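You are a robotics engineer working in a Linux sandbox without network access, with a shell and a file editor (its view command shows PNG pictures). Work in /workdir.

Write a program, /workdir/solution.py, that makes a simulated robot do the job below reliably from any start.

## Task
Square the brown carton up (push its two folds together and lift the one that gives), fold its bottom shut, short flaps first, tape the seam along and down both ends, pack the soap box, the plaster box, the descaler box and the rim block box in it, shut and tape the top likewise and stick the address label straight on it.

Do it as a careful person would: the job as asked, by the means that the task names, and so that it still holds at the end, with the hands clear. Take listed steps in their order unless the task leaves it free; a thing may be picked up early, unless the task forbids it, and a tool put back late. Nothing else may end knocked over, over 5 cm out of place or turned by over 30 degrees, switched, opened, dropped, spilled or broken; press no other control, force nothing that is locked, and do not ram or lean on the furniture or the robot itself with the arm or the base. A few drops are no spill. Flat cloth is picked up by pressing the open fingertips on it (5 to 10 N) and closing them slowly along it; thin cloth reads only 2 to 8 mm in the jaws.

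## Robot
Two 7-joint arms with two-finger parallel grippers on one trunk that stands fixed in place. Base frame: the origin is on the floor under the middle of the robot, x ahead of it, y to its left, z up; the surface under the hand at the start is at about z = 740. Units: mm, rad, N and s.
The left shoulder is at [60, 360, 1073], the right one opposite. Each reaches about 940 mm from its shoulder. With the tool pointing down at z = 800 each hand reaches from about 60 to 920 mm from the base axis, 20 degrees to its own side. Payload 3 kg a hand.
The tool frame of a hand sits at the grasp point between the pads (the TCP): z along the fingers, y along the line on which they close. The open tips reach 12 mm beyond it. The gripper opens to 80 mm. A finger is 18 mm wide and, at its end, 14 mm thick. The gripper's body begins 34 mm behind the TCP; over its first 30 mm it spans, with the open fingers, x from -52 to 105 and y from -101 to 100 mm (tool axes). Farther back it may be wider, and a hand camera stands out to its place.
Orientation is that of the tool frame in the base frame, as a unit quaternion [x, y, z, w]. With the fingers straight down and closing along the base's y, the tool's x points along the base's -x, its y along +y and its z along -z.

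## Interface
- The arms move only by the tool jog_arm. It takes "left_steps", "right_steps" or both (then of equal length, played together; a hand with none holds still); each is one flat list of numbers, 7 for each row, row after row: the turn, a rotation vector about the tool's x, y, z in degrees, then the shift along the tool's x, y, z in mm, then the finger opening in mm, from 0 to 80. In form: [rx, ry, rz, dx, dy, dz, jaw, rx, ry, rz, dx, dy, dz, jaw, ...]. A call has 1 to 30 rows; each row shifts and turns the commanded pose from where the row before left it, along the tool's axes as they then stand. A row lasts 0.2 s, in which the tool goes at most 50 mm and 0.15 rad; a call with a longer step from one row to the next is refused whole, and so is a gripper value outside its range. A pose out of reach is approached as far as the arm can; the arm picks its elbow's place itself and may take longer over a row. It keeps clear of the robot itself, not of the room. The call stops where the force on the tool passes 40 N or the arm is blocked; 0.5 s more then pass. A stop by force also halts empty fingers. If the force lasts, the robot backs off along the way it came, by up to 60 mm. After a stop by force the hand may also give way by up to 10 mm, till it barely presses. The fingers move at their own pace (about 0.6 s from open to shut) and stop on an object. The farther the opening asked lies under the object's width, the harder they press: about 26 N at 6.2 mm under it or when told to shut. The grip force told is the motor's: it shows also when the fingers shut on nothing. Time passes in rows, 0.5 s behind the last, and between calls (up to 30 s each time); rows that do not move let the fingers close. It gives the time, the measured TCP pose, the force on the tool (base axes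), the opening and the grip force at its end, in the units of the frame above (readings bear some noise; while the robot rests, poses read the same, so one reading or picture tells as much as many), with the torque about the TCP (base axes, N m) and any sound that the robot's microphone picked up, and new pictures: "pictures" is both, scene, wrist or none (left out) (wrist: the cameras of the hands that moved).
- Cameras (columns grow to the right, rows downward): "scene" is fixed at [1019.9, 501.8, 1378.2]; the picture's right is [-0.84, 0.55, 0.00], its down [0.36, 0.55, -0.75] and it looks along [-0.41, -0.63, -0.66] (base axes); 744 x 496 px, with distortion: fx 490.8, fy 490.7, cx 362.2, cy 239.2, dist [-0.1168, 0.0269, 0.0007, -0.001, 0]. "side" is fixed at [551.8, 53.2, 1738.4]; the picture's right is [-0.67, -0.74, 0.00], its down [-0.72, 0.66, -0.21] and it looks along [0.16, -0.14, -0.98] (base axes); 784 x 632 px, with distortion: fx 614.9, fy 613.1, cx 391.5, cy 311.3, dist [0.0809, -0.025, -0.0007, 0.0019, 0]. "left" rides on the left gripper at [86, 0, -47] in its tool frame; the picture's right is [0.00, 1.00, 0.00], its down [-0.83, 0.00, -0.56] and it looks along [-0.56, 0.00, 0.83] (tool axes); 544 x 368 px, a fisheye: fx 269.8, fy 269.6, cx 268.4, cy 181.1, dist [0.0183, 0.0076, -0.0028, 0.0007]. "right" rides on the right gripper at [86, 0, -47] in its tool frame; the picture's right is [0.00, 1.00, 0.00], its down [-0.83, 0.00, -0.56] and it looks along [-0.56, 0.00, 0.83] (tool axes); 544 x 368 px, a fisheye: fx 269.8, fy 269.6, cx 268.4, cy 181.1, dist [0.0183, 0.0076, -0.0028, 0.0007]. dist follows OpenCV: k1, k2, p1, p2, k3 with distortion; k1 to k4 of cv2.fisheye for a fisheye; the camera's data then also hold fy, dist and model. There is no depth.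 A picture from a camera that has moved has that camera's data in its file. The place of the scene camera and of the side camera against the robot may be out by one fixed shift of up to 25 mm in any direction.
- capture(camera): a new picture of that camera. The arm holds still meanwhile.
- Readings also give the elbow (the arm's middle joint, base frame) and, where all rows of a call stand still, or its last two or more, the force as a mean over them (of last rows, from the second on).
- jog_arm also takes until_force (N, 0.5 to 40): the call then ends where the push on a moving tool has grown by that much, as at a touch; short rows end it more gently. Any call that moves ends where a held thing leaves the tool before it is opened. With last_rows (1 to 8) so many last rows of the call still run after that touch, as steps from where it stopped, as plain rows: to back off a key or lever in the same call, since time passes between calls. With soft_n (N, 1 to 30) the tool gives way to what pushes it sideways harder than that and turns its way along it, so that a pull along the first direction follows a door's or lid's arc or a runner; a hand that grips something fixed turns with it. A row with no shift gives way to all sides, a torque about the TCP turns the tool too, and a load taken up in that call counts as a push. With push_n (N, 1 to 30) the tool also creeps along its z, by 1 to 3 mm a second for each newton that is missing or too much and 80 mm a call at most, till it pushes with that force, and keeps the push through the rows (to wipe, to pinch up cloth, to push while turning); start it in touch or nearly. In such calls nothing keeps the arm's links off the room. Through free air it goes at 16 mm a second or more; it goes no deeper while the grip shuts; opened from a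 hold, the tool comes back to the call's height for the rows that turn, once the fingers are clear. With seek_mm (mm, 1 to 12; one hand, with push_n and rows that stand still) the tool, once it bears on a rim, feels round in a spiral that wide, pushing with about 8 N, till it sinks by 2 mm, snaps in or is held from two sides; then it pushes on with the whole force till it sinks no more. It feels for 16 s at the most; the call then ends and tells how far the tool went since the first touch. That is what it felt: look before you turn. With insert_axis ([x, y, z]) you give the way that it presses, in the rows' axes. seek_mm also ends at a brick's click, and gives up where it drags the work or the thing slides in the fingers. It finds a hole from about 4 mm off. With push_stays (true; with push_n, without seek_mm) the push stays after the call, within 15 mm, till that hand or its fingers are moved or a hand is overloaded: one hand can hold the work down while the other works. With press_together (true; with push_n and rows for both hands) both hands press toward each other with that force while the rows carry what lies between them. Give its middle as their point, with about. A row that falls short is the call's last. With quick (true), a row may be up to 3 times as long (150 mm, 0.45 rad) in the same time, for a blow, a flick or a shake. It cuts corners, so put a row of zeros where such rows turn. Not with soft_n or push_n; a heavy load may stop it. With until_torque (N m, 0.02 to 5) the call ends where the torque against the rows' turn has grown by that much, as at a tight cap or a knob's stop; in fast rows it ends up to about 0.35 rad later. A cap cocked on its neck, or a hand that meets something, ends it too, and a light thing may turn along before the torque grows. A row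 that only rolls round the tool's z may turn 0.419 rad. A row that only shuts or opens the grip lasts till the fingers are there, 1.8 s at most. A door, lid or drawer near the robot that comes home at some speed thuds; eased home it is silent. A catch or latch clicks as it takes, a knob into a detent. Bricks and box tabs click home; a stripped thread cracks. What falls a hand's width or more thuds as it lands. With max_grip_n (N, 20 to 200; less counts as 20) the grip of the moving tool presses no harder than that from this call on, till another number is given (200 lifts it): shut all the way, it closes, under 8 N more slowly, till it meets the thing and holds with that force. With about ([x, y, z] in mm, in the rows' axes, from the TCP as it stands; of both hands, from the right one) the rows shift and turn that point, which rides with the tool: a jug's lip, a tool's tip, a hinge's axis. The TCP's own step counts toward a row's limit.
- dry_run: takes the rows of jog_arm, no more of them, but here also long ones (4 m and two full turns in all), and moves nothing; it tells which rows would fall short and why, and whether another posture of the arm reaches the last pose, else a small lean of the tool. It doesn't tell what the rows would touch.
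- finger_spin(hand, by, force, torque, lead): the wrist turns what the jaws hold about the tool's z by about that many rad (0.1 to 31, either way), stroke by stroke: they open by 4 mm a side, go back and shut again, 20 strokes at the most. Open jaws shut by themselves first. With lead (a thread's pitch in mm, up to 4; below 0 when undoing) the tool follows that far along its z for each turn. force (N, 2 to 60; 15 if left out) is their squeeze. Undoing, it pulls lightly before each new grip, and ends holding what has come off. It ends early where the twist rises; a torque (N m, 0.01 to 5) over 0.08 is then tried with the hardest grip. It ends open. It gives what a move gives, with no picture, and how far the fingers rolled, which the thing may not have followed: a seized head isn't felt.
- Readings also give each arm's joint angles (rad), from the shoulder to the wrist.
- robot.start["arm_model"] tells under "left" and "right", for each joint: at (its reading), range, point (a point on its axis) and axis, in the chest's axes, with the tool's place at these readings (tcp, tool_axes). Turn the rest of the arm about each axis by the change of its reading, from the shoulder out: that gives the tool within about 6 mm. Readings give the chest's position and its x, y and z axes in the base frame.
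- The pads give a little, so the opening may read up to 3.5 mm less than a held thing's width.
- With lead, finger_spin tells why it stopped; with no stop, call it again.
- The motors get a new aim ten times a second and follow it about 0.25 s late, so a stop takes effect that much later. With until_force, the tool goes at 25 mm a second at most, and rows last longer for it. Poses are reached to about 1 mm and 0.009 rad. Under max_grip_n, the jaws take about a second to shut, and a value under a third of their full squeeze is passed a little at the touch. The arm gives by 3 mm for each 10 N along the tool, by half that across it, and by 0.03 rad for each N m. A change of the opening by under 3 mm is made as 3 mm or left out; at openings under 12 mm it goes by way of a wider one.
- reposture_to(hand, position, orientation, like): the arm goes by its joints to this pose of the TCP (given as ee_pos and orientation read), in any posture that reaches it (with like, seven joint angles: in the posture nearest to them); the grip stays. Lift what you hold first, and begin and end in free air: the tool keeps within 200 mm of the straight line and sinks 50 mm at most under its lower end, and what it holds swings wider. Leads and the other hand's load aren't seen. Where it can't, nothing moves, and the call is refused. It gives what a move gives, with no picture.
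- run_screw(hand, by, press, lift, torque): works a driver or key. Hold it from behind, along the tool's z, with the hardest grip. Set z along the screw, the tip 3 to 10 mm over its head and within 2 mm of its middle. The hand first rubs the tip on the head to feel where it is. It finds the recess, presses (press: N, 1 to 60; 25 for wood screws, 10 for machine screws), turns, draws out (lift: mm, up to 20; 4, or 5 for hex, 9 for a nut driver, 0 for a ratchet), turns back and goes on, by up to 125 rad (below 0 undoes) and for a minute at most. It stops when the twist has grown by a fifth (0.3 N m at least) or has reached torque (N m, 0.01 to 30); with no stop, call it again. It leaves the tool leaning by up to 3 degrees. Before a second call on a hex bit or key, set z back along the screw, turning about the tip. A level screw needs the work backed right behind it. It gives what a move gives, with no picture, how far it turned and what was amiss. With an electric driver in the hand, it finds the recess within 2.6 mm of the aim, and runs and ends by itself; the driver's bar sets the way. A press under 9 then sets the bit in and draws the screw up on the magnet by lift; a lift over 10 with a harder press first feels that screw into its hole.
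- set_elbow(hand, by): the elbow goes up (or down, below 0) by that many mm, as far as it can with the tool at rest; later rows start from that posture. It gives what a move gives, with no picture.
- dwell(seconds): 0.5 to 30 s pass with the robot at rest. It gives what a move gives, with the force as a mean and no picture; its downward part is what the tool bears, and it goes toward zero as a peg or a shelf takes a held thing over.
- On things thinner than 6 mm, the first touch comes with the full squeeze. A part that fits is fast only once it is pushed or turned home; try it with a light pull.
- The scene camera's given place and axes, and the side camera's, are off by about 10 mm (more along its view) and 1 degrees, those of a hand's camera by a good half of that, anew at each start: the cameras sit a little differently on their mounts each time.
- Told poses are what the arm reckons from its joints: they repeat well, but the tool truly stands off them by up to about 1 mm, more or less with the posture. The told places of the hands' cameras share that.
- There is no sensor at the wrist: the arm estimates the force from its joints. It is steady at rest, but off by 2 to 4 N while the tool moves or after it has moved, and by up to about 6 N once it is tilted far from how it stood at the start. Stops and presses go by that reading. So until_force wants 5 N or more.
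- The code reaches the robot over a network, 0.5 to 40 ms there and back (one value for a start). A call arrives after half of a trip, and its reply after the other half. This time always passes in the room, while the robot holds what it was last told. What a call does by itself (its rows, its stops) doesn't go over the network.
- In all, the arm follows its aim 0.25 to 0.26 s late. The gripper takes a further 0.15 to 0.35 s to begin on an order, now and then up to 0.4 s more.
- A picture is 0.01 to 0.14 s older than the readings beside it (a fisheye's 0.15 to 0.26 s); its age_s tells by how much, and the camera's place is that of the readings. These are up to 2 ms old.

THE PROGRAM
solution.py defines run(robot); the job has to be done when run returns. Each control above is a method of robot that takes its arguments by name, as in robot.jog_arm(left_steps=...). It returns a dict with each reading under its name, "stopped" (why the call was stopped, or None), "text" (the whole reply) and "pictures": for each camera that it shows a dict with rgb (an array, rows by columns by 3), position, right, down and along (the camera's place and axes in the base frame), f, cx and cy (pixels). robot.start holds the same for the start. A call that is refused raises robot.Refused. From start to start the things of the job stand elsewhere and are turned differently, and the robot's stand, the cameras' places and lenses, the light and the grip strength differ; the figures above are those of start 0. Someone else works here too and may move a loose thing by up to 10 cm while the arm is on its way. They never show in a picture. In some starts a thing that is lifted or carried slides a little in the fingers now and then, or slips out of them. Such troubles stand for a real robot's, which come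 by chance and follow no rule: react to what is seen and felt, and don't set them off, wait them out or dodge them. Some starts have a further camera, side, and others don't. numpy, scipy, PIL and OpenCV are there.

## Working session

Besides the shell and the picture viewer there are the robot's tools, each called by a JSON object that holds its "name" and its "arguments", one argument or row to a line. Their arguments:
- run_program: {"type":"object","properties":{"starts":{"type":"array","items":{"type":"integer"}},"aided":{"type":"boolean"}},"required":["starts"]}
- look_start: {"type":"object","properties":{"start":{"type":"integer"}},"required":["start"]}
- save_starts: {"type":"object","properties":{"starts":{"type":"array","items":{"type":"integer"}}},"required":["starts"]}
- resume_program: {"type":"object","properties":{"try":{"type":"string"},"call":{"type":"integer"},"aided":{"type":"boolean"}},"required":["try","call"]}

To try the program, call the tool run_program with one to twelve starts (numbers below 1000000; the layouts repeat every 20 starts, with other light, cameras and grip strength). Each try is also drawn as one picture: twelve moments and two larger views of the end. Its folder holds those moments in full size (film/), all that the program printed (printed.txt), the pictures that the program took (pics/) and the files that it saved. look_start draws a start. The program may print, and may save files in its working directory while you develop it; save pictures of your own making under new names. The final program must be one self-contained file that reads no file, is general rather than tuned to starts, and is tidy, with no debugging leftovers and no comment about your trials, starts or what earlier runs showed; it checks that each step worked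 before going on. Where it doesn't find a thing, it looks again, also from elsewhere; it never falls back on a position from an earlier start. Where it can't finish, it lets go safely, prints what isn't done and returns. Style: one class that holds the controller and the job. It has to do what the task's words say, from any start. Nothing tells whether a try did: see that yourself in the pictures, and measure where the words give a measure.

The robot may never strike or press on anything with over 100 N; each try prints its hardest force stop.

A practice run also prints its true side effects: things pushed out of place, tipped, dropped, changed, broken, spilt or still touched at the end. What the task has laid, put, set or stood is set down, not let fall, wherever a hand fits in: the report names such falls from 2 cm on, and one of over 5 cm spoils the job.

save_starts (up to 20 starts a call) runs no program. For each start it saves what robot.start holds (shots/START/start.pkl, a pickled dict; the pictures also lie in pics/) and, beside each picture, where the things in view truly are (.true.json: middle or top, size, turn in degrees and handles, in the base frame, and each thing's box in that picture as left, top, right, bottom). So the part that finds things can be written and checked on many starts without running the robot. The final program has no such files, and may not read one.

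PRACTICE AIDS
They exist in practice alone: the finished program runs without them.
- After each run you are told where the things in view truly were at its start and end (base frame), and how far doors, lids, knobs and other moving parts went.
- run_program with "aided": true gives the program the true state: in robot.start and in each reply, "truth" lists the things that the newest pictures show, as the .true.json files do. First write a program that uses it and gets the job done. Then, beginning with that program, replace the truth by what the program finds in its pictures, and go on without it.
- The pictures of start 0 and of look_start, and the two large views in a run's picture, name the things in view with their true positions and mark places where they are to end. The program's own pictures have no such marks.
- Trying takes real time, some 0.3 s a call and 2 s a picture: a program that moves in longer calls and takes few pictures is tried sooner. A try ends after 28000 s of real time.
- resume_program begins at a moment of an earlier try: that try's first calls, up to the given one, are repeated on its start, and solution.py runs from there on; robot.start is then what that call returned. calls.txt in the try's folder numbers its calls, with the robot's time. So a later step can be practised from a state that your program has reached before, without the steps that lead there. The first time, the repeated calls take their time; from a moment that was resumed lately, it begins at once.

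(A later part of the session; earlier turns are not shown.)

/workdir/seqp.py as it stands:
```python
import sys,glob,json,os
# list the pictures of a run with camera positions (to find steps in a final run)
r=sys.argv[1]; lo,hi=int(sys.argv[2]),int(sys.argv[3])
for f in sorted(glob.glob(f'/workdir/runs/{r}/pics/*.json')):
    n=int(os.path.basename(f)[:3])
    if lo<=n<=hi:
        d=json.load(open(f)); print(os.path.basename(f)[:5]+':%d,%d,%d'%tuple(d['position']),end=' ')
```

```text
truly, parts that move: brown carton front bottom flap turns from 90 (shut) to 0 (open) degrees: 0 at the start, -0.5 to 90.3 on the way, 90 at the end; brown carton back bottom flap turns from 90 (shut) to 0 (open) degrees: 0 at the start, -1.2 to 90.3 on the way, 90 at the end; brown carton left bottom flap turns from 90 (shut) to 0 (open) degrees: 0 at the start, 0 to 128.1 on the way, 89.7 at the end; brown carton right bottom flap turns from 90 (shut) to 0 (open) degrees: -0 at the start, -0 to 135.3 on the way, 89.7 at the end; brown carton left wall turns from 90 (shut) to 0 (open) degrees: 2 at the start, 2 to 126.7 on the way, 87.7 at the end; brown carton back wall turns from 90 (shut) to 0 (open) degrees: 178 at the start, 53.3 to 178 on the way, 92.3 at the end; brown carton right wall turns from 90 (shut) to 0 (open) degrees: 2 at the start, 2 to 126.7 on the way, 87.7 at the end; brown carton left top flap turns from 90 (shut) to 0 (open) degrees: 0 at the start, 0 to 134.9 on the way, 90 at the end
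The job is done.

start 543: the program ran to its end; ended at 1138 s after 524 calls; force stops 0; side effects: none; picture: runs/136_start543/film.png
truly, at the start (base frame, mm): brown carton middle [738.0, -201.0, 742.0], turned -91.0 degrees; soap box middle [785.0, 3.0, 755.0], turned -68.0 degrees; brown carton inside top [693.0, -201.0, 828.0], turned -91.0 degrees; plaster box middle [767.0, 138.0, 753.0], turned -103.0 degrees; descaler box middle [666.0, 27.0, 757.0], turned -90.0 degrees; rim block box middle [640.0, 200.0, 756.0], turned -115.0 degrees; address label middle [895.0, 99.0, 815.0], turned -88.0 degrees; brown carton back bottom flap middle [641.0, -370.0, 752.0], turned to 0.0 degrees (shut 90.0, open 0.0); brown carton right bottom flap middle [644.0, -405.0, 745.0], turned to -0.0 degrees (shut 90.0, open 0.0); brown carton back wall middle [734.0, -371.0, 752.0], turned to 178.0 degrees (shut 90.0, open 0.0); brown carton right wall middle [734.0, -407.0, 745.0], turned to 2.0 degrees (shut 90.0, open 0.0); brown carton front bottom flap middle [644.0, -200.0, 742.0], turned to 0.0 degrees (shut 90.0, open 0.0); brown carton left bottom flap middle [648.0, -165.0, 749.0], turned to 0.0 degrees (shut 90.0, open 0.0); brown carton left wall middle [738.0, -166.0, 749.0], turned to 2.0 degrees (shut 90.0, open 0.0); brown carton back top flap middle [828.0, -373.0, 752.0], turned to 0.0 degrees (shut 90.0, open 0.0); brown carton right top flap middle [824.0, -408.0, 745.0], turned to -0.0 degrees (shut 90.0, open 0.0)
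truly, at the end (base frame, mm): brown carton middle [699.0, -99.0, 792.0], turned -19.0 degrees; soap box middle [664.0, -206.0, 818.0], turned -109.0 degrees; brown carton inside top [671.0, -181.0, 748.0], turned -19.0 degrees; plaster box middle [665.0, -207.0, 790.0], turned -109.0 degrees; descaler box middle [662.0, -206.0, 760.0], turned -109.0 degrees; rim block box middle [749.0, -236.0, 763.0], turned -109.0 degrees; address label middle [685.0, -140.0, 845.0], turned -109.0 degrees; brown carton back top flap middle [663.0, -224.0, 843.0], turned to 90.2 degrees (shut 90.0, open 0.0); brown carton back wall middle [648.0, -265.0, 792.0], turned to 92.3 degrees (shut 90.0, open 0.0); brown carton front top flap middle [685.0, -139.0, 843.0], turned to 90.2 degrees (shut 90.0, open 0.0); brown carton left top flap middle [600.0, -155.0, 839.0], turned to 90.0 degrees (shut 90.0, open 0.0); brown carton right top flap middle [748.0, -209.0, 839.0], turned to 90.0 degrees (shut 90.0, open 0.0); brown carton left wall middle [558.0, -142.0, 792.0], turned to 87.7 degrees (shut 90.0, open 0.0); brown carton back bottom flap middle [663.0, -224.0, 742.0], turned to 90.0 degrees (shut 90.0, open 0.0); brown carton right wall middle [789.0, -221.0, 792.0], turned to 87.7 degrees (shut 90.0, open 0.0); red tape gun middle [785.0, -587.0, 769.0], turned 9.0 degrees
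truly, parts that move: brown carton back bottom flap turns from 90 (shut) to 0 (open) degrees: 0 at the start, -0.7 to 90.3 on the way, 90 at the end; brown carton right bottom flap turns from 90 (shut) to 0 (open) degrees: -0 at the start, -0 to 138 on the way, 89.7 at the end; brown carton back wall turns from 90 (shut) to 0 (open) degrees: 178 at the start, 52.8 to 178 on the way, 92.3 at the end; brown carton right wall turns from 90 (shut) to 0 (open) degrees: 2 at the start, 2 to 127.2 on the way, 87.7 at the end; brown carton front bottom flap turns from 90 (shut) to 0 (open) degrees: 0 at the start, 0 to 90.3 on the way, 90 at the end; brown carton left bottom flap turns from 90 (shut) to 0 (open) degrees: 0 at the start, 0 to 126.4 on the way, 89.7 at the end; brown carton left wall turns from 90 (shut) to 0 (open) degrees: 2 at the start, 2 to 127.2 on the way, 87.7 at the end; brown carton back top flap turns from 90 (shut) to 0 (open) degrees: 0 at the start, -1.2 to 90.3 on the way, 90.2 at the end
Trouble: the tape gun is not in the hand as it should be
Trouble: stopped in row 5 (right hand): the held thing left the tool; the commanded pose is now the measured one
Trouble: stopped in row 4 (right hand): the held thing left the tool; the commanded pose is now the measured one
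The job is done.

start 544: the program ran to its end; ended at 134 s after 66 calls; force stops 4, the hardest at 54 N; side effects: none; picture: runs/136_start544/film.png
truly, at the start (base frame, mm): brown carton middle [705.0, -167.0, 742.0], turned -78.0 degrees; soap box middle [725.0, 38.0, 755.0], turned -60.0 degrees; brown carton inside top [661.0, -176.0, 828.0], turned -78.0 degrees; plaster box middle [792.0, 183.0, 753.0], turned -109.0 degrees; descaler box middle [621.0, 26.0, 757.0], turned -116.0 degrees; rim block box middle [675.0, 163.0, 756.0], turned -75.0 degrees; address label middle [895.0, 44.0, 815.0], turned -108.0 degrees; brown carton back bottom flap middle [649.0, -353.0, 752.0], turned to 0.0 degrees (shut 90.0, open 0.0); brown carton back wall middle [741.0, -333.0, 752.0], turned to 178.0 degrees (shut 90.0, open 0.0); brown carton front bottom flap middle [613.0, -186.0, 742.0], turned to 0.0 degrees (shut 90.0, open 0.0); brown carton left bottom flap middle [609.0, -151.0, 749.0], turned to 0.0 degrees (shut 90.0, open 0.0); brown carton back top flap middle [832.0, -313.0, 752.0], turned to 0.0 degrees (shut 90.0, open 0.0); brown carton left wall middle [697.0, -132.0, 749.0], turned to 2.0 degrees (shut 90.0, open 0.0); red tape gun middle [784.0, -586.0, 769.0], turned 10.0 degrees; brown carton front top flap middle [796.0, -147.0, 742.0], turned to 0.0 degrees (shut 90.0, open 0.0); brown carton left top flap middle [785.0, -113.0, 749.0], turned to 0.0 degrees (shut 90.0, open 0.0)
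truly, at the end (base frame, mm): brown carton middle [706.0, -170.0, 742.0], turned -78.0 degrees; soap box middle [725.0, 38.0, 755.0], turned -60.0 degrees; brown carton inside top [663.0, -179.0, 828.0], turned -78.0 degrees; plaster box middle [792.0, 183.0, 753.0], turned -109.0 degrees; descaler box middle [628.0, -16.0, 757.0], turned -112.0 degrees; rim block box middle [675.0, 163.0, 756.0], turned -75.0 degrees; address label middle [895.0, 44.0, 815.0], turned -108.0 degrees; brown carton back bottom flap middle [650.0, -356.0, 752.0], turned to 0.0 degrees (shut 90.0, open 0.0); brown carton back wall middle [742.0, -336.0, 752.0], turned to 178.0 degrees (shut 90.0, open 0.0); red tape gun middle [784.0, -586.0, 769.0], turned 10.0 degrees; brown carton front bottom flap middle [615.0, -189.0, 742.0], turned to 0.0 degrees (shut 90.0, open 0.0); brown carton left bottom flap middle [611.0, -154.0, 749.0], turned to 0.0 degrees (shut 90.0, open 0.0); brown carton left wall middle [699.0, -135.0, 749.0], turned to 2.0 degrees (shut 90.0, open 0.0); brown carton back top flap middle [834.0, -316.0, 752.0], turned to 0.0 degrees (shut 90.0, open 0.0); brown carton left top flap middle [787.0, -117.0, 749.0], turned to 0.0 degrees (shut 90.0, open 0.0); label feeder middle [920.0, 36.0, 777.0], turned -108.0 degrees
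truly, parts that move: brown carton back bottom flap turns from 90 (shut) to 0 (open) degrees: 0 at the start, 0 to 0 on the way, 0 at the end; brown carton back wall turns from 90 (shut) to 0 (open) degrees: 178 at the start, 178 to 178 on the way, 178 at the end; brown carton front bottom flap turns from 90 (shut) to 0 (open) degrees: 0 at the start, 0 to 0 on the way, 0 at the end; brown carton left bottom flap turns from 90 (shut) to 0 (open) degrees: 0 at the start, 0 to 0 on the way, 0 at the end; brown carton back top flap turns from 90 (shut) to 0 (open) degrees: 0 at the start, 0 to 0 on the way, 0 at the end; brown carton left wall turns from 90 (shut) to 0 (open) degrees: 2 at the start, 2 to 2 on the way, 2 at the end; brown carton front top flap turns from 90 (shut) to 0 (open) degrees: 0 at the start, 0 to 0 on the way, 0 at the end; brown carton left top flap turns from 90 (shut) to 0 (open) degrees: 0 at the start, 0 to 0 on the way, 0 at the end
Trouble: stopped in row 6 (left hand): the force on the tool passed its limit at 51 N (the readings are from after the stop); the commanded pose is now the measured one
Trouble: stopped in row 6 (left hand): the force on the tool passed its limit at 52 N (the readings are from after the stop); the commanded pose is now the measured one
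Trouble: stopped in row 6 (left hand): the force on the tool passed its limit at 47 N (the readings are from after the stop); the commanded pose is now the measured one
Trouble: stopped in row 6 (left hand): the force on the tool passed its limit at 54 N (the readings are from after the stop); the commanded pose is now the measured one
Not done: square the carton up, fold the short bottom flaps, fold the long bottom flaps, tape the bottom, turn the carton over, pack the rim block box, pack the descaler box, pack the plaster box, pack the soap box, slide the carton out, fold the short top flaps, fold the long top flaps, tape the top, put the tape gun back, peel the label, stick the label on

start 545: the program ran to its end; ended at 1030 s after 485 calls; force stops 0; side effects: none; picture: runs/136_start545/film.png
truly, at the start (base frame, mm): soap box middle [765.0, 46.0, 755.0], turned -81.0 degrees; brown carton inside top [708.0, -152.0, 828.0], turned -107.0 degrees; plaster box middle [757.0, 210.0, 753.0], turned -95.0 degrees; descaler box middle [644.0, 52.0, 757.0], turned -124.0 degrees; rim block box middle [666.0, 182.0, 756.0], turned -79.0 degrees; address label middle [883.0, 73.0, 815.0], turned -61.0 degrees; brown carton back bottom flap middle [612.0, -300.0, 752.0], turned to 0.0 degrees (shut 90.0, open 0.0); brown carton right bottom flap middle [605.0, -334.0, 745.0], turned to -0.0 degrees (shut 90.0, open 0.0); brown carton back wall middle [702.0, -327.0, 752.0], turned to 178.0 degrees (shut 90.0, open 0.0); brown carton right wall middle [691.0, -361.0, 745.0], turned to 2.0 degrees (shut 90.0, open 0.0); brown carton front bottom flap middle [661.0, -137.0, 742.0], turned to 0.0 degrees (shut 90.0, open 0.0); brown carton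 back top flap middle [791.0, -354.0, 752.0], turned to 0.0 degrees (shut 90.0, open 0.0); brown carton left bottom flap middle [675.0, -105.0, 749.0], turned to 0.0 degrees (shut 90.0, open 0.0); brown carton right top flap middle [777.0, -387.0, 745.0], turned to -0.0 degrees (shut 90.0, open 0.0); brown carton left wall middle [761.0, -131.0, 749.0], turned to 2.0 degrees (shut 90.0, open 0.0); brown carton front top flap middle [841.0, -192.0, 742.0], turned to 0.0 degrees (shut 90.0, open 0.0)
truly, at the end (base frame, mm): brown carton middle [707.0, -103.0, 792.0], turned -20.0 degrees; soap box middle [670.0, -212.0, 818.0], turned -110.0 degrees; brown carton inside top [677.0, -184.0, 748.0], turned -20.0 degrees; plaster box middle [669.0, -212.0, 790.0], turned -110.0 degrees; descaler box middle [668.0, -211.0, 760.0], turned -110.0 degrees; rim block box middle [745.0, -241.0, 763.0], turned -111.0 degrees; address label middle [694.0, -144.0, 845.0], turned -110.0 degrees; brown carton back top flap middle [668.0, -227.0, 843.0], turned to 90.2 degrees (shut 90.0, open 0.0); brown carton back wall middle [653.0, -268.0, 792.0], turned to 91.9 degrees (shut 90.0, open 0.0); brown carton left top flap middle [606.0, -157.0, 839.0], turned to 90.0 degrees (shut 90.0, open 0.0); brown carton front top flap middle [692.0, -143.0, 843.0], turned to 90.3 degrees (shut 90.0, open 0.0); brown carton right top flap middle [753.0, -213.0, 839.0], turned to 90.0 degrees (shut 90.0, open 0.0); brown carton left wall middle [565.0, -144.0, 792.0], turned to 88.1 degrees (shut 90.0, open 0.0); brown carton back bottom flap middle [668.0, -227.0, 742.0], turned to 90.0 degrees (shut 90.0, open 0.0); brown carton right wall middle [794.0, -227.0, 792.0], turned to 88.1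 degrees (shut 90.0, open 0.0); red tape gun middle [790.0, -588.0, 769.0], turned 11.0 degrees
truly, parts that move: brown carton back bottom flap turns from 90 (shut) to 0 (open) degrees: 0 at the start, -1.2 to 90.3 on the way, 90 at the end; brown carton right bottom flap turns from 90 (shut) to 0 (open) degrees: -0 at the start, -0.1 to 136.7 on the way, 89.7 at the end; brown carton back wall turns from 90 (shut) to 0 (open) degrees: 178 at the start, 52.6 to 178 on the way, 91.9 at the end; brown carton right wall turns from 90 (shut) to 0 (open) degrees: 2 at the start, 2 to 127.4 on the way, 88.1 at the end; brown carton front bottom flap turns from 90 (shut) to 0 (open) degrees: 0 at the start, 0 to 90.3 on the way, 90 at the end; brown carton back top flap turns from 90 (shut) to 0 (open) degrees: 0 at the start, -1.4 to 90.3 on the way, 90.2 at the end; brown carton left bottom flap turns from 90 (shut) to 0 (open) degrees: 0 at the start, 0 to 127.4 on the way, 89.7 at the end; brown carton right top flap turns from 90 (shut) to 0 (open) degrees: -0 at the start, -0 to 132.5 on the way, 90 at the end
Trouble: the rim block box is no longer there
The job is done.

start 546: the program ran to its end; ended at 1088 s after 497 calls; force stops 0; side effects: none; picture: runs/136_start546/film.png
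truly, at the start (base frame, mm): brown carton middle [759.0, -212.0, 742.0], turned -95.0 degrees; soap box middle [704.0, 48.0, 755.0], turned -94.0 degrees; brown carton inside top [715.0, -208.0, 828.0], turned -95.0 degrees; plaster box middle [789.0, 116.0, 753.0], turned -88.0 degrees; descaler box middle [613.0, 24.0, 757.0], turned -91.0 degrees; rim block box middle [670.0, 204.0, 756.0], turned -65.0 degrees; address label middle [897.0, 140.0, 815.0], turned -66.0 degrees; brown carton back bottom flap middle [650.0, -372.0, 752.0], turned to 0.0 degrees (shut 90.0, open 0.0); brown carton right bottom flap middle [650.0, -408.0, 745.0], turned to -0.0 degrees (shut 90.0, open 0.0); brown carton front bottom flap middle [666.0, -203.0, 742.0], turned to 0.0 degrees (shut 90.0, open 0.0); brown carton back wall middle [743.0, -381.0, 752.0], turned to 178.0 degrees (shut 90.0, open 0.0); brown carton left bottom flap middle [673.0, -169.0, 749.0], turned to 0.0 degrees (shut 90.0, open 0.0); brown carton right wall middle [740.0, -416.0, 745.0], turned to 2.0 degrees (shut 90.0, open 0.0); brown carton left wall middle [762.0, -177.0, 749.0], turned to 2.0 degrees (shut 90.0, open 0.0); brown carton back top flap middle [836.0, -390.0, 752.0], turned to 0.0 degrees (shut 90.0, open 0.0); brown carton right top flap middle [829.0, -425.0, 745.0], turned to -0.0 degrees (shut 90.0, open 0.0)
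truly, at the end (base frame, mm): brown carton middle [703.0, -98.0, 792.0], turned -19.0 degrees; soap box middle [671.0, -205.0, 818.0], turned -109.0 degrees; brown carton inside top [675.0, -180.0, 748.0], turned -19.0 degrees; plaster box middle [671.0, -206.0, 790.0], turned -109.0 degrees; descaler box middle [670.0, -208.0, 760.0], turned -109.0 degrees; rim block box middle [747.0, -233.0, 763.0], turned -110.0 degrees; address label middle [692.0, -137.0, 845.0], turned -109.0 degrees; brown carton back top flap middle [667.0, -223.0, 843.0], turned to 90.2 degrees (shut 90.0, open 0.0); brown carton back wall middle [653.0, -264.0, 792.0], turned to 92.2 degrees (shut 90.0, open 0.0); brown carton front top flap middle [689.0, -139.0, 843.0], turned to 90.2 degrees (shut 90.0, open 0.0); brown carton left top flap middle [604.0, -154.0, 839.0], turned to 90.0 degrees (shut 90.0, open 0.0); brown carton right top flap middle [752.0, -208.0, 839.0], turned to 90.0 degrees (shut 90.0, open 0.0); brown carton left wall middle [563.0, -142.0, 792.0], turned to 87.8 degrees (shut 90.0, open 0.0); brown carton back bottom flap middle [667.0, -223.0, 742.0], turned to 90.0 degrees (shut 90.0, open 0.0); brown carton right wall middle [793.0, -221.0, 792.0], turned to 87.8 degrees (shut 90.0, open 0.0); red tape gun middle [792.0, -586.0, 769.0], turned 9.0 degrees
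truly, parts that move: brown carton back bottom flap turns from 90 (shut) to 0 (open) degrees: 0 at the start, -0.9 to 90.3 on the way, 90 at the end; brown carton right bottom flap turns from 90 (shut) to 0 (open) degrees: -0 at the start, -0.1 to 138.1 on the way, 89.7 at the end; brown carton front bottom flap turns from 90 (shut) to 0 (open) degrees: 0 at the start, -0.6 to 90.3 on the way, 90 at the end; brown carton back wall turns from 90 (shut) to 0 (open) degrees: 178 at the start, 53.7 to 178 on the way, 92.2 at the end; brown carton left bottom flap turns from 90 (shut) to 0 (open) degrees: 0 at the start, 0 to 129.2 on the way, 89.7 at the end; brown carton right wall turns from 90 (shut) to 0 (open) degrees: 2 at the start, 2 to 126.3 on the way, 87.8 at the end; brown carton left wall turns from 90 (shut) to 0 (open) degrees: 2 at the start, 2 to 126.3 on the way, 87.8 at the end; brown carton back top flap turns from 90 (shut) to 0 (open) degrees: 0 at the start, -1.6 to 90.3 on the way, 90.2 at the end
Trouble: stopped in row 9 (left hand): the held thing left the tool; the commanded pose is now the measured one
The job is done.

start 547: the program ran to its end; ended at 1242 s after 577 calls; force stops 2, the hardest at 46 N; side effects: none; picture: runs/136_start547/film.png
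truly, at the start (base frame, mm): brown carton middle [737.0, -208.0, 742.0], turned -106.0 degrees; soap box middle [791.0, 51.0, 755.0], turned -98.0 degrees; brown carton inside top [694.0, -196.0, 828.0], turned -106.0 degrees; plaster box middle [790.0, 188.0, 753.0], turned -75.0 degrees; descaler box middle [669.0, 31.0, 757.0], turned -85.0 degrees; rim block box middle [675.0, 164.0, 756.0], turned -102.0 degrees; address label middle [912.0, 109.0, 815.0], turned -54.0 degrees; brown carton back bottom flap middle [599.0, -345.0, 752.0], turned to 0.0 degrees (shut 90.0, open 0.0); brown carton right bottom flap middle [593.0, -380.0, 745.0], turned to -0.0 degrees (shut 90.0, open 0.0); brown carton back wall middle [690.0, -372.0, 752.0], turned to 178.0 degrees (shut 90.0, open 0.0); brown carton right wall middle [680.0, -405.0, 745.0], turned to 2.0 degrees (shut 90.0, open 0.0); brown carton front bottom flap middle [647.0, -182.0, 742.0], turned to 0.0 degrees (shut 90.0, open 0.0); brown carton back top flap middle [780.0, -398.0, 752.0], turned to 0.0 degrees (shut 90.0, open 0.0); brown carton left bottom flap middle [661.0, -150.0, 749.0], turned to 0.0 degrees (shut 90.0, open 0.0); brown carton right top flap middle [766.0, -430.0, 745.0], turned to -0.0 degrees (shut 90.0, open 0.0); brown carton left wall middle [747.0, -175.0, 749.0], turned to 2.0 degrees (shut 90.0, open 0.0)
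truly, at the end (base frame, mm): brown carton middle [706.0, -99.0, 792.0], turned -20.0 degrees; soap box middle [671.0, -207.0, 818.0], turned -110.0 degrees; brown carton inside top [676.0, -181.0, 748.0], turned -20.0 degrees; plaster box middle [672.0, -208.0, 790.0], turned -110.0 degrees; descaler box middle [670.0, -207.0, 760.0], turned -110.0 degrees; rim block box middle [750.0, -238.0, 763.0], turned -110.0 degrees; address label middle [692.0, -137.0, 845.0], turned -110.0 degrees; brown carton back top flap middle [667.0, -224.0, 843.0], turned to 90.2 degrees (shut 90.0, open 0.0); brown carton back wall middle [652.0, -265.0, 792.0], turned to 92.1 degrees (shut 90.0, open 0.0); brown carton left top flap middle [605.0, -154.0, 839.0], turned to 90.0 degrees (shut 90.0, open 0.0); brown carton front top flap middle [691.0, -140.0, 843.0], turned to 90.2 degrees (shut 90.0, open 0.0); brown carton right top flap middle [752.0, -210.0, 839.0], turned to 90.0 degrees (shut 90.0, open 0.0); brown carton left wall middle [564.0, -141.0, 792.0], turned to 87.9 degrees (shut 90.0, open 0.0); brown carton back bottom flap middle [667.0, -224.0, 742.0], turned to 90.0 degrees (shut 90.0, open 0.0); brown carton right wall middle [794.0, -223.0, 792.0], turned to 87.9 degrees (shut 90.0, open 0.0); red tape gun middle [788.0, -586.0, 769.0], turned 10.0 degrees
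truly, parts that move: brown carton back bottom flap turns from 90 (shut) to 0 (open) degrees: 0 at the start, -1.3 to 90.3 on the way, 90 at the end; brown carton right bottom flap turns from 90 (shut) to 0 (open) degrees: -0 at the start, -0.1 to 133.9 on the way, 89.7 at the end; brown carton back wall turns from 90 (shut) to 0 (open) degrees: 178 at the start, 53.2 to 178 on the way, 92.1 at the end; brown carton right wall turns from 90 (shut) to 0 (open) degrees: 2 at the start, 2 to 126.8 on the way, 87.9 at the end; brown carton front bottom flap turns from 90 (shut) to 0 (open) degrees: 0 at the start, -0.7 to 90.3 on the way, 90 at the end; brown carton back top flap turns from 90 (shut) to 0 (open) degrees: 0 at the start, -2.3 to 90.3 on the way, 90.2 at the end; brown carton left bottom flap turns from 90 (shut) to 0 (open) degrees: 0 at the start, 0 to 128.9 on the way, 89.7 at the end; brown carton right top flap turns from 90 (shut) to 0 (open) degrees: -0 at the start, -0 to 133.1 on the way, 90 at the end
Trouble: stopped in row 7 (left hand): the force on the tool passed its limit at 46 N (the readings are from after the stop); the commanded pose is now the measured one
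Trouble: stopped in row 7 (left hand): the force on the tool passed its limit at 43 N (the readings are from after the stop); the commanded pose is now the measured one
Trouble: stopped in row 4 (left hand): the held thing left the tool; the commanded pose is now the measured one
Trouble: stopped in row 5 (left hand): the held thing left the tool; the commanded pose is now the measured one
Trouble: stopped in row 4 (right hand): the held thing left the tool; the commanded pose is now the measured one
The job is done.

start 548: the program ran to its end; ended at 1452 s after 671 calls; force stops 1, the hardest at 40 N; side effects: none; picture: runs/136_start548/film.png
truly, at the start (base frame, mm): brown carton middle [760.0, -165.0, 742.0], turned -90.0 degrees; soap box middle [770.0, 40.0, 755.0], turned -87.0 degrees; brown carton inside top [715.0, -165.0, 828.0], turned -90.0 degrees; plaster box middle [770.0, 165.0, 753.0], turned -94.0 degrees; descaler box middle [675.0, 40.0, 757.0], turned -92.0 degrees; rim block box middle [675.0, 165.0, 756.0], turned -85.0 degrees; address label middle [895.0, 70.0, 815.0], turned -90.0 degrees; brown carton back bottom flap middle [666.0, -335.0, 752.0], turned to 0.0 degrees (shut 90.0, open 0.0); brown carton front bottom flap middle [666.0, -165.0, 742.0], turned to 0.0 degrees (shut 90.0, open 0.0); brown carton left bottom flap middle [670.0, -130.0, 749.0], turned to 0.0 degrees (shut 90.0, open 0.0); brown carton right bottom flap middle [670.0, -370.0, 745.0], turned to -0.0 degrees (shut 90.0, open 0.0); brown carton back wall middle [760.0, -335.0, 752.0], turned to 178.0 degrees (shut 90.0, open 0.0); brown carton left wall middle [760.0, -130.0, 749.0], turned to 2.0 degrees (shut 90.0, open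 0.0); brown carton right wall middle [760.0, -370.0, 745.0], turned to 2.0 degrees (shut 90.0, open 0.0)
truly, at the end (base frame, mm): brown carton middle [707.0, -107.0, 792.0], turned -20.0 degrees; soap box middle [670.0, -211.0, 818.0], turned -109.0 degrees; brown carton inside top [678.0, -188.0, 748.0], turned -20.0 degrees; plaster box middle [670.0, -213.0, 790.0], turned -109.0 degrees; descaler box middle [670.0, -212.0, 760.0], turned -109.0 degrees; rim block box middle [753.0, -244.0, 763.0], turned -110.0 degrees; address label middle [695.0, -148.0, 845.0], turned -110.0 degrees; brown carton back top flap middle [669.0, -232.0, 843.0], turned to 90.1 degrees (shut 90.0, open 0.0); brown carton back wall middle [654.0, -272.0, 792.0], turned to 92.3 degrees (shut 90.0, open 0.0); brown carton left top flap middle [607.0, -161.0, 839.0], turned to 90.0 degrees (shut 90.0, open 0.0); brown carton front top flap middle [692.0, -147.0, 843.0], turned to 90.3 degrees (shut 90.0, open 0.0); brown carton right top flap middle [754.0, -218.0, 839.0], turned to 90.0 degrees (shut 90.0, open 0.0); brown carton left wall middle [566.0, -148.0, 792.0], turned to 87.7 degrees (shut 90.0, open 0.0); brown carton back bottom flap middle [669.0, -232.0, 742.0], turned to 90.0 degrees (shut 90.0, open 0.0); brown carton right wall middle [795.0, -231.0, 792.0], turned to 87.7 degrees (shut 90.0, open 0.0); red tape gun middle [805.0, -579.0, 769.0], turned 9.0 degrees
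truly, parts that move: brown carton back bottom flap turns from 90 (shut) to 0 (open) degrees: 0 at the start, -1.5 to 90.3 on the way, 90 at the end; brown carton front bottom flap turns from 90 (shut) to 0 (open) degrees: 0 at the start, -0.7 to 90.3 on the way, 90 at the end; brown carton left bottom flap turns from 90 (shut) to 0 (open) degrees: 0 at the start, 0 to 130.2 on the way, 89.7 at the end; brown carton right bottom flap turns from 90 (shut) to 0 (open) degrees: -0 at the start, -0 to 136.3 on the way, 89.7 at the end; brown carton back wall turns from 90 (shut) to 0 (open) degrees: 178 at the start, 53.1 to 178 on the way, 92.3 at the end; brown carton left wall turns from 90 (shut) to 0 (open) degrees: 2 at the start, 2 to 126.9 on the way, 87.7 at the end; brown carton right wall turns from 90 (shut) to 0 (open) degrees: 2 at the start, 2 to 126.9 on the way, 87.7 at the end; brown carton right top flap turns from 90 (shut) to 0 (open) degrees: -0 at the start, -0 to 133.3 on the way, 90 at the end
Trouble: stopped in row 8 (right hand): the held thing left the tool; the commanded pose is now the measured one
Trouble: stopped in row 8 (right hand): the force on the tool passed its limit at 40 N (the readings are from after the stop); the commanded pose is now the measured one
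The job is done.

start 561: the program ran to its end; ended at 1042 s after 487 calls; force stops 0; side effects: none; picture: runs/136_start561/film.png
truly, at the start (base frame, mm): brown carton middle [718.0, -209.0, 742.0], turned -72.0 degrees; soap box middle [816.0, 4.0, 755.0], turned -110.0 degrees; brown carton inside top [675.0, -223.0, 828.0], turned -72.0 degrees; plaster box middle [777.0, 166.0, 753.0], turned -106.0 degrees; descaler box middle [682.0, 33.0, 757.0], turned -87.0 degrees; rim block box middle [655.0, 186.0, 756.0], turned -81.0 degrees; address label middle [916.0, 106.0, 815.0], turned -103.0 degrees; brown carton left bottom flap middle [621.0, -203.0, 749.0], turned to 0.0 degrees (shut 90.0, open 0.0); brown carton front bottom flap middle [628.0, -238.0, 742.0], turned to 0.0 degrees (shut 90.0, open 0.0); brown carton left wall middle [707.0, -176.0, 749.0], turned to 2.0 degrees (shut 90.0, open 0.0); brown carton back bottom flap middle [679.0, -400.0, 752.0], turned to 0.0 degrees (shut 90.0, open 0.0); brown carton back wall middle [769.0, -371.0, 752.0], turned to 178.0 degrees (shut 90.0, open 0.0); brown carton left top flap middle [793.0, -149.0, 749.0], turned to 0.0 degrees (shut 90.0, open 0.0); brown carton front top flap middle [807.0, -181.0, 742.0], turned to 0.0 degrees (shut 90.0, open 0.0); brown carton back top flap middle [858.0, -343.0, 752.0], turned to 0.0 degrees (shut 90.0, open 0.0)
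truly, at the end (base frame, mm): brown carton middle [701.0, -98.0, 792.0], turned -18.0 degrees; soap box middle [666.0, -206.0, 818.0], turned -108.0 degrees; brown carton inside top [674.0, -180.0, 748.0], turned -18.0 degrees; plaster box middle [665.0, -207.0, 790.0], turned -108.0 degrees; descaler box middle [664.0, -206.0, 760.0], turned -109.0 degrees; rim block box middle [752.0, -235.0, 763.0], turned -109.0 degrees; address label middle [687.0, -140.0, 845.0], turned -107.0 degrees; brown carton back top flap middle [662.0, -223.0, 843.0], turned to 90.2 degrees (shut 90.0, open 0.0); brown carton back wall middle [649.0, -264.0, 792.0], turned to 90.7 degrees (shut 90.0, open 0.0); brown carton front top flap middle [688.0, -139.0, 843.0], turned to 90.2 degrees (shut 90.0, open 0.0); brown carton left top flap middle [600.0, -156.0, 839.0], turned to 90.0 degrees (shut 90.0, open 0.0); brown carton right top flap middle [750.0, -205.0, 839.0], turned to 90.0 degrees (shut 90.0, open 0.0); brown carton left wall middle [559.0, -143.0, 792.0], turned to 89.3 degrees (shut 90.0, open 0.0); brown carton back bottom flap middle [662.0, -223.0, 742.0], turned to 90.0 degrees (shut 90.0, open 0.0); brown carton right wall middle [791.0, -218.0, 792.0], turned to 89.3 degrees (shut 90.0, open 0.0); red tape gun middle [785.0, -584.0, 769.0], turned 10.0 degrees
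truly, parts that move: brown carton left bottom flap turns from 90 (shut) to 0 (open) degrees: 0 at the start, 0 to 129.7 on the way, 89.7 at the end; brown carton front bottom flap turns from 90 (shut) to 0 (open) degrees: 0 at the start, -0.2 to 90.3 on the way, 90 at the end; brown carton left wall turns from 90 (shut) to 0 (open) degrees: 2 at the start, 2 to 126.5 on the way, 89.3 at the end; brown carton back bottom flap turns from 90 (shut) to 0 (open) degrees: 0 at the start, -0.3 to 90.3 on the way, 90 at the end; brown carton back wall turns from 90 (shut) to 0 (open) degrees: 178 at the start, 53.5 to 178 on the way, 90.7 at the end; brown carton left top flap turns from 90 (shut) to 0 (open) degrees: 0 at the start, 0 to 132.4 on the way, 90 at the end; brown carton front top flap turns from 90 (shut) to 0 (open) degrees: 0 at the start, -1.4 to 90.3 on the way, 90.2 at the end; brown carton back top flap turns from 90 (shut) to 0 (open) degrees: 0 at the start, -1.4 to 90.3 on the way, 90.2 at the end
The job is done.

start 563: the program ran to its end; ended at 1053 s after 480 calls; force stops 0; side effects: none; picture: runs/136_start563/film.png
truly, at the start (base frame, mm): brown carton middle [738.0, -201.0, 742.0], turned -91.0 degrees; soap box middle [785.0, 3.0, 755.0], turned -68.0 degrees; brown carton inside top [693.0, -201.0, 828.0], turned -91.0 degrees; plaster box middle [767.0, 138.0, 753.0], turned -103.0 degrees; descaler box middle [666.0, 27.0, 757.0], turned -90.0 degrees; rim block box middle [640.0, 200.0, 756.0], turned -115.0 degrees; address label middle [895.0, 99.0, 815.0], turned -88.0 degrees; label feeder middle [921.0, 100.0, 777.0], turned -88.0 degrees; brown carton back bottom flap middle [641.0, -370.0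, 752.0], turned to 0.0 degrees (shut 90.0, open 0.0); brown carton front bottom flap middle [644.0, -200.0, 742.0], turned to 0.0 degrees (shut 90.0, open 0.0); brown carton left bottom flap middle [648.0, -165.0, 749.0], turned to 0.0 degrees (shut 90.0, open 0.0); brown carton right bottom flap middle [644.0, -405.0, 745.0], turned to -0.0 degrees (shut 90.0, open 0.0); brown carton back wall middle [734.0, -371.0, 752.0], turned to 178.0 degrees (shut 90.0, open 0.0); brown carton left wall middle [738.0, -166.0, 749.0], turned to 2.0 degrees (shut 90.0, open 0.0); brown carton right wall middle [734.0, -407.0, 745.0], turned to 2.0 degrees (shut 90.0, open 0.0); brown carton left top flap middle [828.0, -168.0, 749.0], turned to 0.0 degrees (shut 90.0, open 0.0)
truly, at the end (base frame, mm): brown carton middle [704.0, -98.0, 792.0], turned -19.0 degrees; soap box middle [672.0, -206.0, 818.0], turned -109.0 degrees; brown carton inside top [676.0, -180.0, 748.0], turned -19.0 degrees; descaler box middle [668.0, -208.0, 760.0], turned -109.0 degrees; address label middle [691.0, -138.0, 845.0], turned -109.0 degrees; brown carton back top flap middle [667.0, -223.0, 843.0], turned to 90.2 degrees (shut 90.0, open 0.0); brown carton back wall middle [653.0, -264.0, 792.0], turned to 91.9 degrees (shut 90.0, open 0.0); brown carton front top flap middle [690.0, -139.0, 843.0], turned to 90.2 degrees (shut 90.0, open 0.0); brown carton left top flap middle [604.0, -154.0, 839.0], turned to 90.0 degrees (shut 90.0, open 0.0); brown carton right top flap middle [752.0, -207.0, 839.0], turned to 90.0 degrees (shut 90.0, open 0.0); brown carton left wall middle [563.0, -141.0, 792.0], turned to 88.1 degrees (shut 90.0, open 0.0); brown carton back bottom flap middle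 [667.0, -223.0, 742.0], turned to 90.0 degrees (shut 90.0, open 0.0); brown carton right wall middle [793.0, -220.0, 792.0], turned to 88.1 degrees (shut 90.0, open 0.0); red tape gun middle [780.0, -588.0, 769.0], turned 10.0 degrees; brown carton left bottom flap middle [604.0, -154.0, 745.0], turned to 89.7 degrees (shut 90.0, open 0.0); brown carton front bottom flap middle [690.0, -138.0, 742.0], turned to 90.0 degrees (shut 90.0, open 0.0)
truly, parts that move: brown carton back bottom flap turns from 90 (shut) to 0 (open) degrees: 0 at the start, -0.8 to 90.3 on the way, 90 at the end; brown carton front bottom flap turns from 90 (shut) to 0 (open) degrees: 0 at the start, 0 to 90.3 on the way, 90 at the end; brown carton left bottom flap turns from 90 (shut) to 0 (open) degrees: 0 at the start, 0 to 125 on the way, 89.7 at the end; brown carton right bottom flap turns from 90 (shut) to 0 (open) degrees: -0 at the start, -0 to 137.8 on the way, 89.7 at the end; brown carton back wall turns from 90 (shut) to 0 (open) degrees: 178 at the start, 53.5 to 178 on the way, 91.9 at the end; brown carton left wall turns from 90 (shut) to 0 (open) degrees: 2 at the start, 2 to 126.5 on the way, 88.1 at the end; brown carton right wall turns from 90 (shut) to 0 (open) degrees: 2 at the start, 2 to 126.5 on the way, 88.1 at the end; brown carton left top flap turns from 90 (shut) to 0 (open) degrees: 0 at the start, 0 to 136.1 on the way, 90 at the end
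The job is done.

start 567: the program ran to its end; ended at 1501 s after 735 calls; force stops 0; side effects: none; picture: runs/136_start567/film.png
truly, at the start (base frame, mm): brown carton middle [737.0, -208.0, 742.0], turned -106.0 degrees; soap box middle [791.0, 51.0, 755.0], turned -98.0 degrees; brown carton inside top [694.0, -196.0, 828.0], turned -106.0 degrees; plaster box middle [790.0, 188.0, 753.0], turned -75.0 degrees; descaler box middle [669.0, 31.0, 757.0], turned -85.0 degrees; rim block box middle [675.0, 164.0, 756.0], turned -102.0 degrees; address label middle [912.0, 109.0, 815.0], turned -54.0 degrees; brown carton back bottom flap middle [599.0, -345.0, 752.0], turned to 0.0 degrees (shut 90.0, open 0.0); brown carton front bottom flap middle [647.0, -182.0, 742.0], turned to 0.0 degrees (shut 90.0, open 0.0); brown carton left bottom flap middle [661.0, -150.0, 749.0], turned to 0.0 degrees (shut 90.0, open 0.0); brown carton right bottom flap middle [593.0, -380.0, 745.0], turned to -0.0 degrees (shut 90.0, open 0.0); brown carton back wall middle [690.0, -372.0, 752.0], turned to 178.0 degrees (shut 90.0, open 0.0); brown carton left wall middle [747.0, -175.0, 749.0], turned to 2.0 degrees (shut 90.0, open 0.0); brown carton right wall middle [680.0, -405.0, 745.0], turned to 2.0 degrees (shut 90.0, open 0.0); brown carton back top flap middle [780.0, -398.0, 752.0], turned to 0.0 degrees (shut 90.0, open 0.0); brown carton front top flap middle [827.0, -235.0, 742.0], turned to 0.0 degrees (shut 90.0, open 0.0)
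truly, at the end (base frame, mm): brown carton middle [701.0, -98.0, 792.0], turned -19.0 degrees; soap box middle [666.0, -204.0, 818.0], turned -109.0 degrees; brown carton inside top [672.0, -179.0, 748.0], turned -19.0 degrees; plaster box middle [666.0, -204.0, 790.0], turned -109.0 degrees; descaler box middle [666.0, -207.0, 760.0], turned -109.0 degrees; rim block box middle [750.0, -237.0, 763.0], turned -109.0 degrees; address label middle [688.0, -139.0, 845.0], turned -109.0 degrees; brown carton back top flap middle [664.0, -223.0, 843.0], turned to 90.2 degrees (shut 90.0, open 0.0); brown carton back wall middle [649.0, -263.0, 792.0], turned to 92.2 degrees (shut 90.0, open 0.0); brown carton front top flap middle [687.0, -138.0, 843.0], turned to 90.3 degrees (shut 90.0, open 0.0); brown carton left top flap middle [601.0, -153.0, 839.0], turned to 90.0 degrees (shut 90.0, open 0.0); brown carton right top flap middle [749.0, -208.0, 839.0], turned to 90.0 degrees (shut 90.0, open 0.0); brown carton left wall middle [560.0, -140.0, 792.0], turned to 87.8 degrees (shut 90.0, open 0.0); brown carton back bottom flap middle [664.0, -223.0, 742.0], turned to 90.0 degrees (shut 90.0, open 0.0); brown carton right wall middle [790.0, -221.0, 792.0], turned to 87.8 degrees (shut 90.0, open 0.0); brown carton left bottom flap middle [601.0, -153.0, 745.0], turned to 89.7 degrees (shut 90.0, open 0.0)
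truly, parts that move: brown carton back bottom flap turns from 90 (shut) to 0 (open) degrees: 0 at the start, -1 to 90.3 on the way, 90 at the end; brown carton front bottom flap turns from 90 (shut) to 0 (open) degrees: 0 at the start, 0 to 90.3 on the way, 90 at the end; brown carton left bottom flap turns from 90 (shut) to 0 (open) degrees: 0 at the start, 0 to 126.5 on the way, 89.7 at the end; brown carton right bottom flap turns from 90 (shut) to 0 (open) degrees: -0 at the start, -0 to 137.8 on the way, 89.7 at the end; brown carton back wall turns from 90 (shut) to 0 (open) degrees: 178 at the start, 53.2 to 178 on the way, 92.2 at the end; brown carton left wall turns from 90 (shut) to 0 (open) degrees: 2 at the start, 2 to 126.8 on the way, 87.8 at the end; brown carton right wall turns from 90 (shut) to 0 (open) degrees: 2 at the start, 2 to 126.8 on the way, 87.8 at the end; brown carton back top flap turns from 90 (shut) to 0 (open) degrees: 0 at the start, -1.4 to 90.3 on the way, 90.2 at the end
Trouble: stopped in row 4 (right hand): the held thing left the tool; the commanded pose is now the measured one
Trouble: the tape does not cover the seam and both ends
Trouble: the tape does not cover the seam and both ends
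Trouble: the carton is not where it should be
The job is done.
```

```bash
cd /workdir; cmp solution.py final_136.py && echo same; python3 seqp.py 136_start544 17 70; echo; python3 seqp.py 136_start541 540 700; python3 - <<'E'
from PIL import Image
import numpy as np,glob,os
def pics(r,h): return sorted(glob.glob(f'runs/{r}/pics/*_{h}.png'),key=lambda f:int(os.path.basename(f).split('_')[0]))
a=pics('136_start544','left'); b=pics('136_start541','right')
F=[a[1],a[7],a[-1],b[-4],b[-3],b[-2]]; print(F)
I=[np.array(Image.open(f).convert('RGB')) for f in F]
Image.fromarray(np.vstack([np.hstack(I[:3]),np.hstack(I[3:])])).save('v/a.png')
E
```

```text
same
020_r:587,-290,1105 022_r:602,-122,1074 028_l:567,24,861 028_r:690,-552,876 037_r:587,-289,1106 040_r:602,-122,1075 045_l:569,22,861 045_r:691,-551,876 054_r:587,-289,1106 057_r:603,-122,1075 062_l:569,23,861 062_r:691,-551,876 
540_r:529,-453,1072 542_r:589,-585,1052 544_r:653,-620,864 558_l:498,60,1089 558_r:499,-390,1089 562_r:527,-454,1071 564_r:586,-586,1051 566_r:604,-540,864 579_l:497,61,1089 579_r:499,-390,1090 584_r:528,-454,1072 586_r:588,-586,1052 588_r:653,-462,1140 590_r:637,-571,1065 597_l:498,60,1090 597_r:499,-389,1090 601_r:529,-453,1071 603_r:588,-585,1052 605_r:653,-462,1140 607_r:637,-572,1065 614_l:498,61,1090 614_r:499,-390,1089 619_r:528,-453,1072 621_r:588,-585,1052 623_r:654,-463,1140 625_r:638,-572,1064 632_l:498,60,1090 632_r:499,-390,1089 636_r:528,-453,1072 638_r:587,-585,1052 640_r:653,-462,1140 642_r:636,-572,1063 ['runs/136_start544/pics/003_left.png', 'runs/136_start544/pics/028_left.png', 'runs/136_start544/pics/079_left.png', 'runs/136_start541/pics/636_right.png', 'runs/136_start541/pics/638_right.png', 'runs/136_start541/pics/640_right.png']
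```

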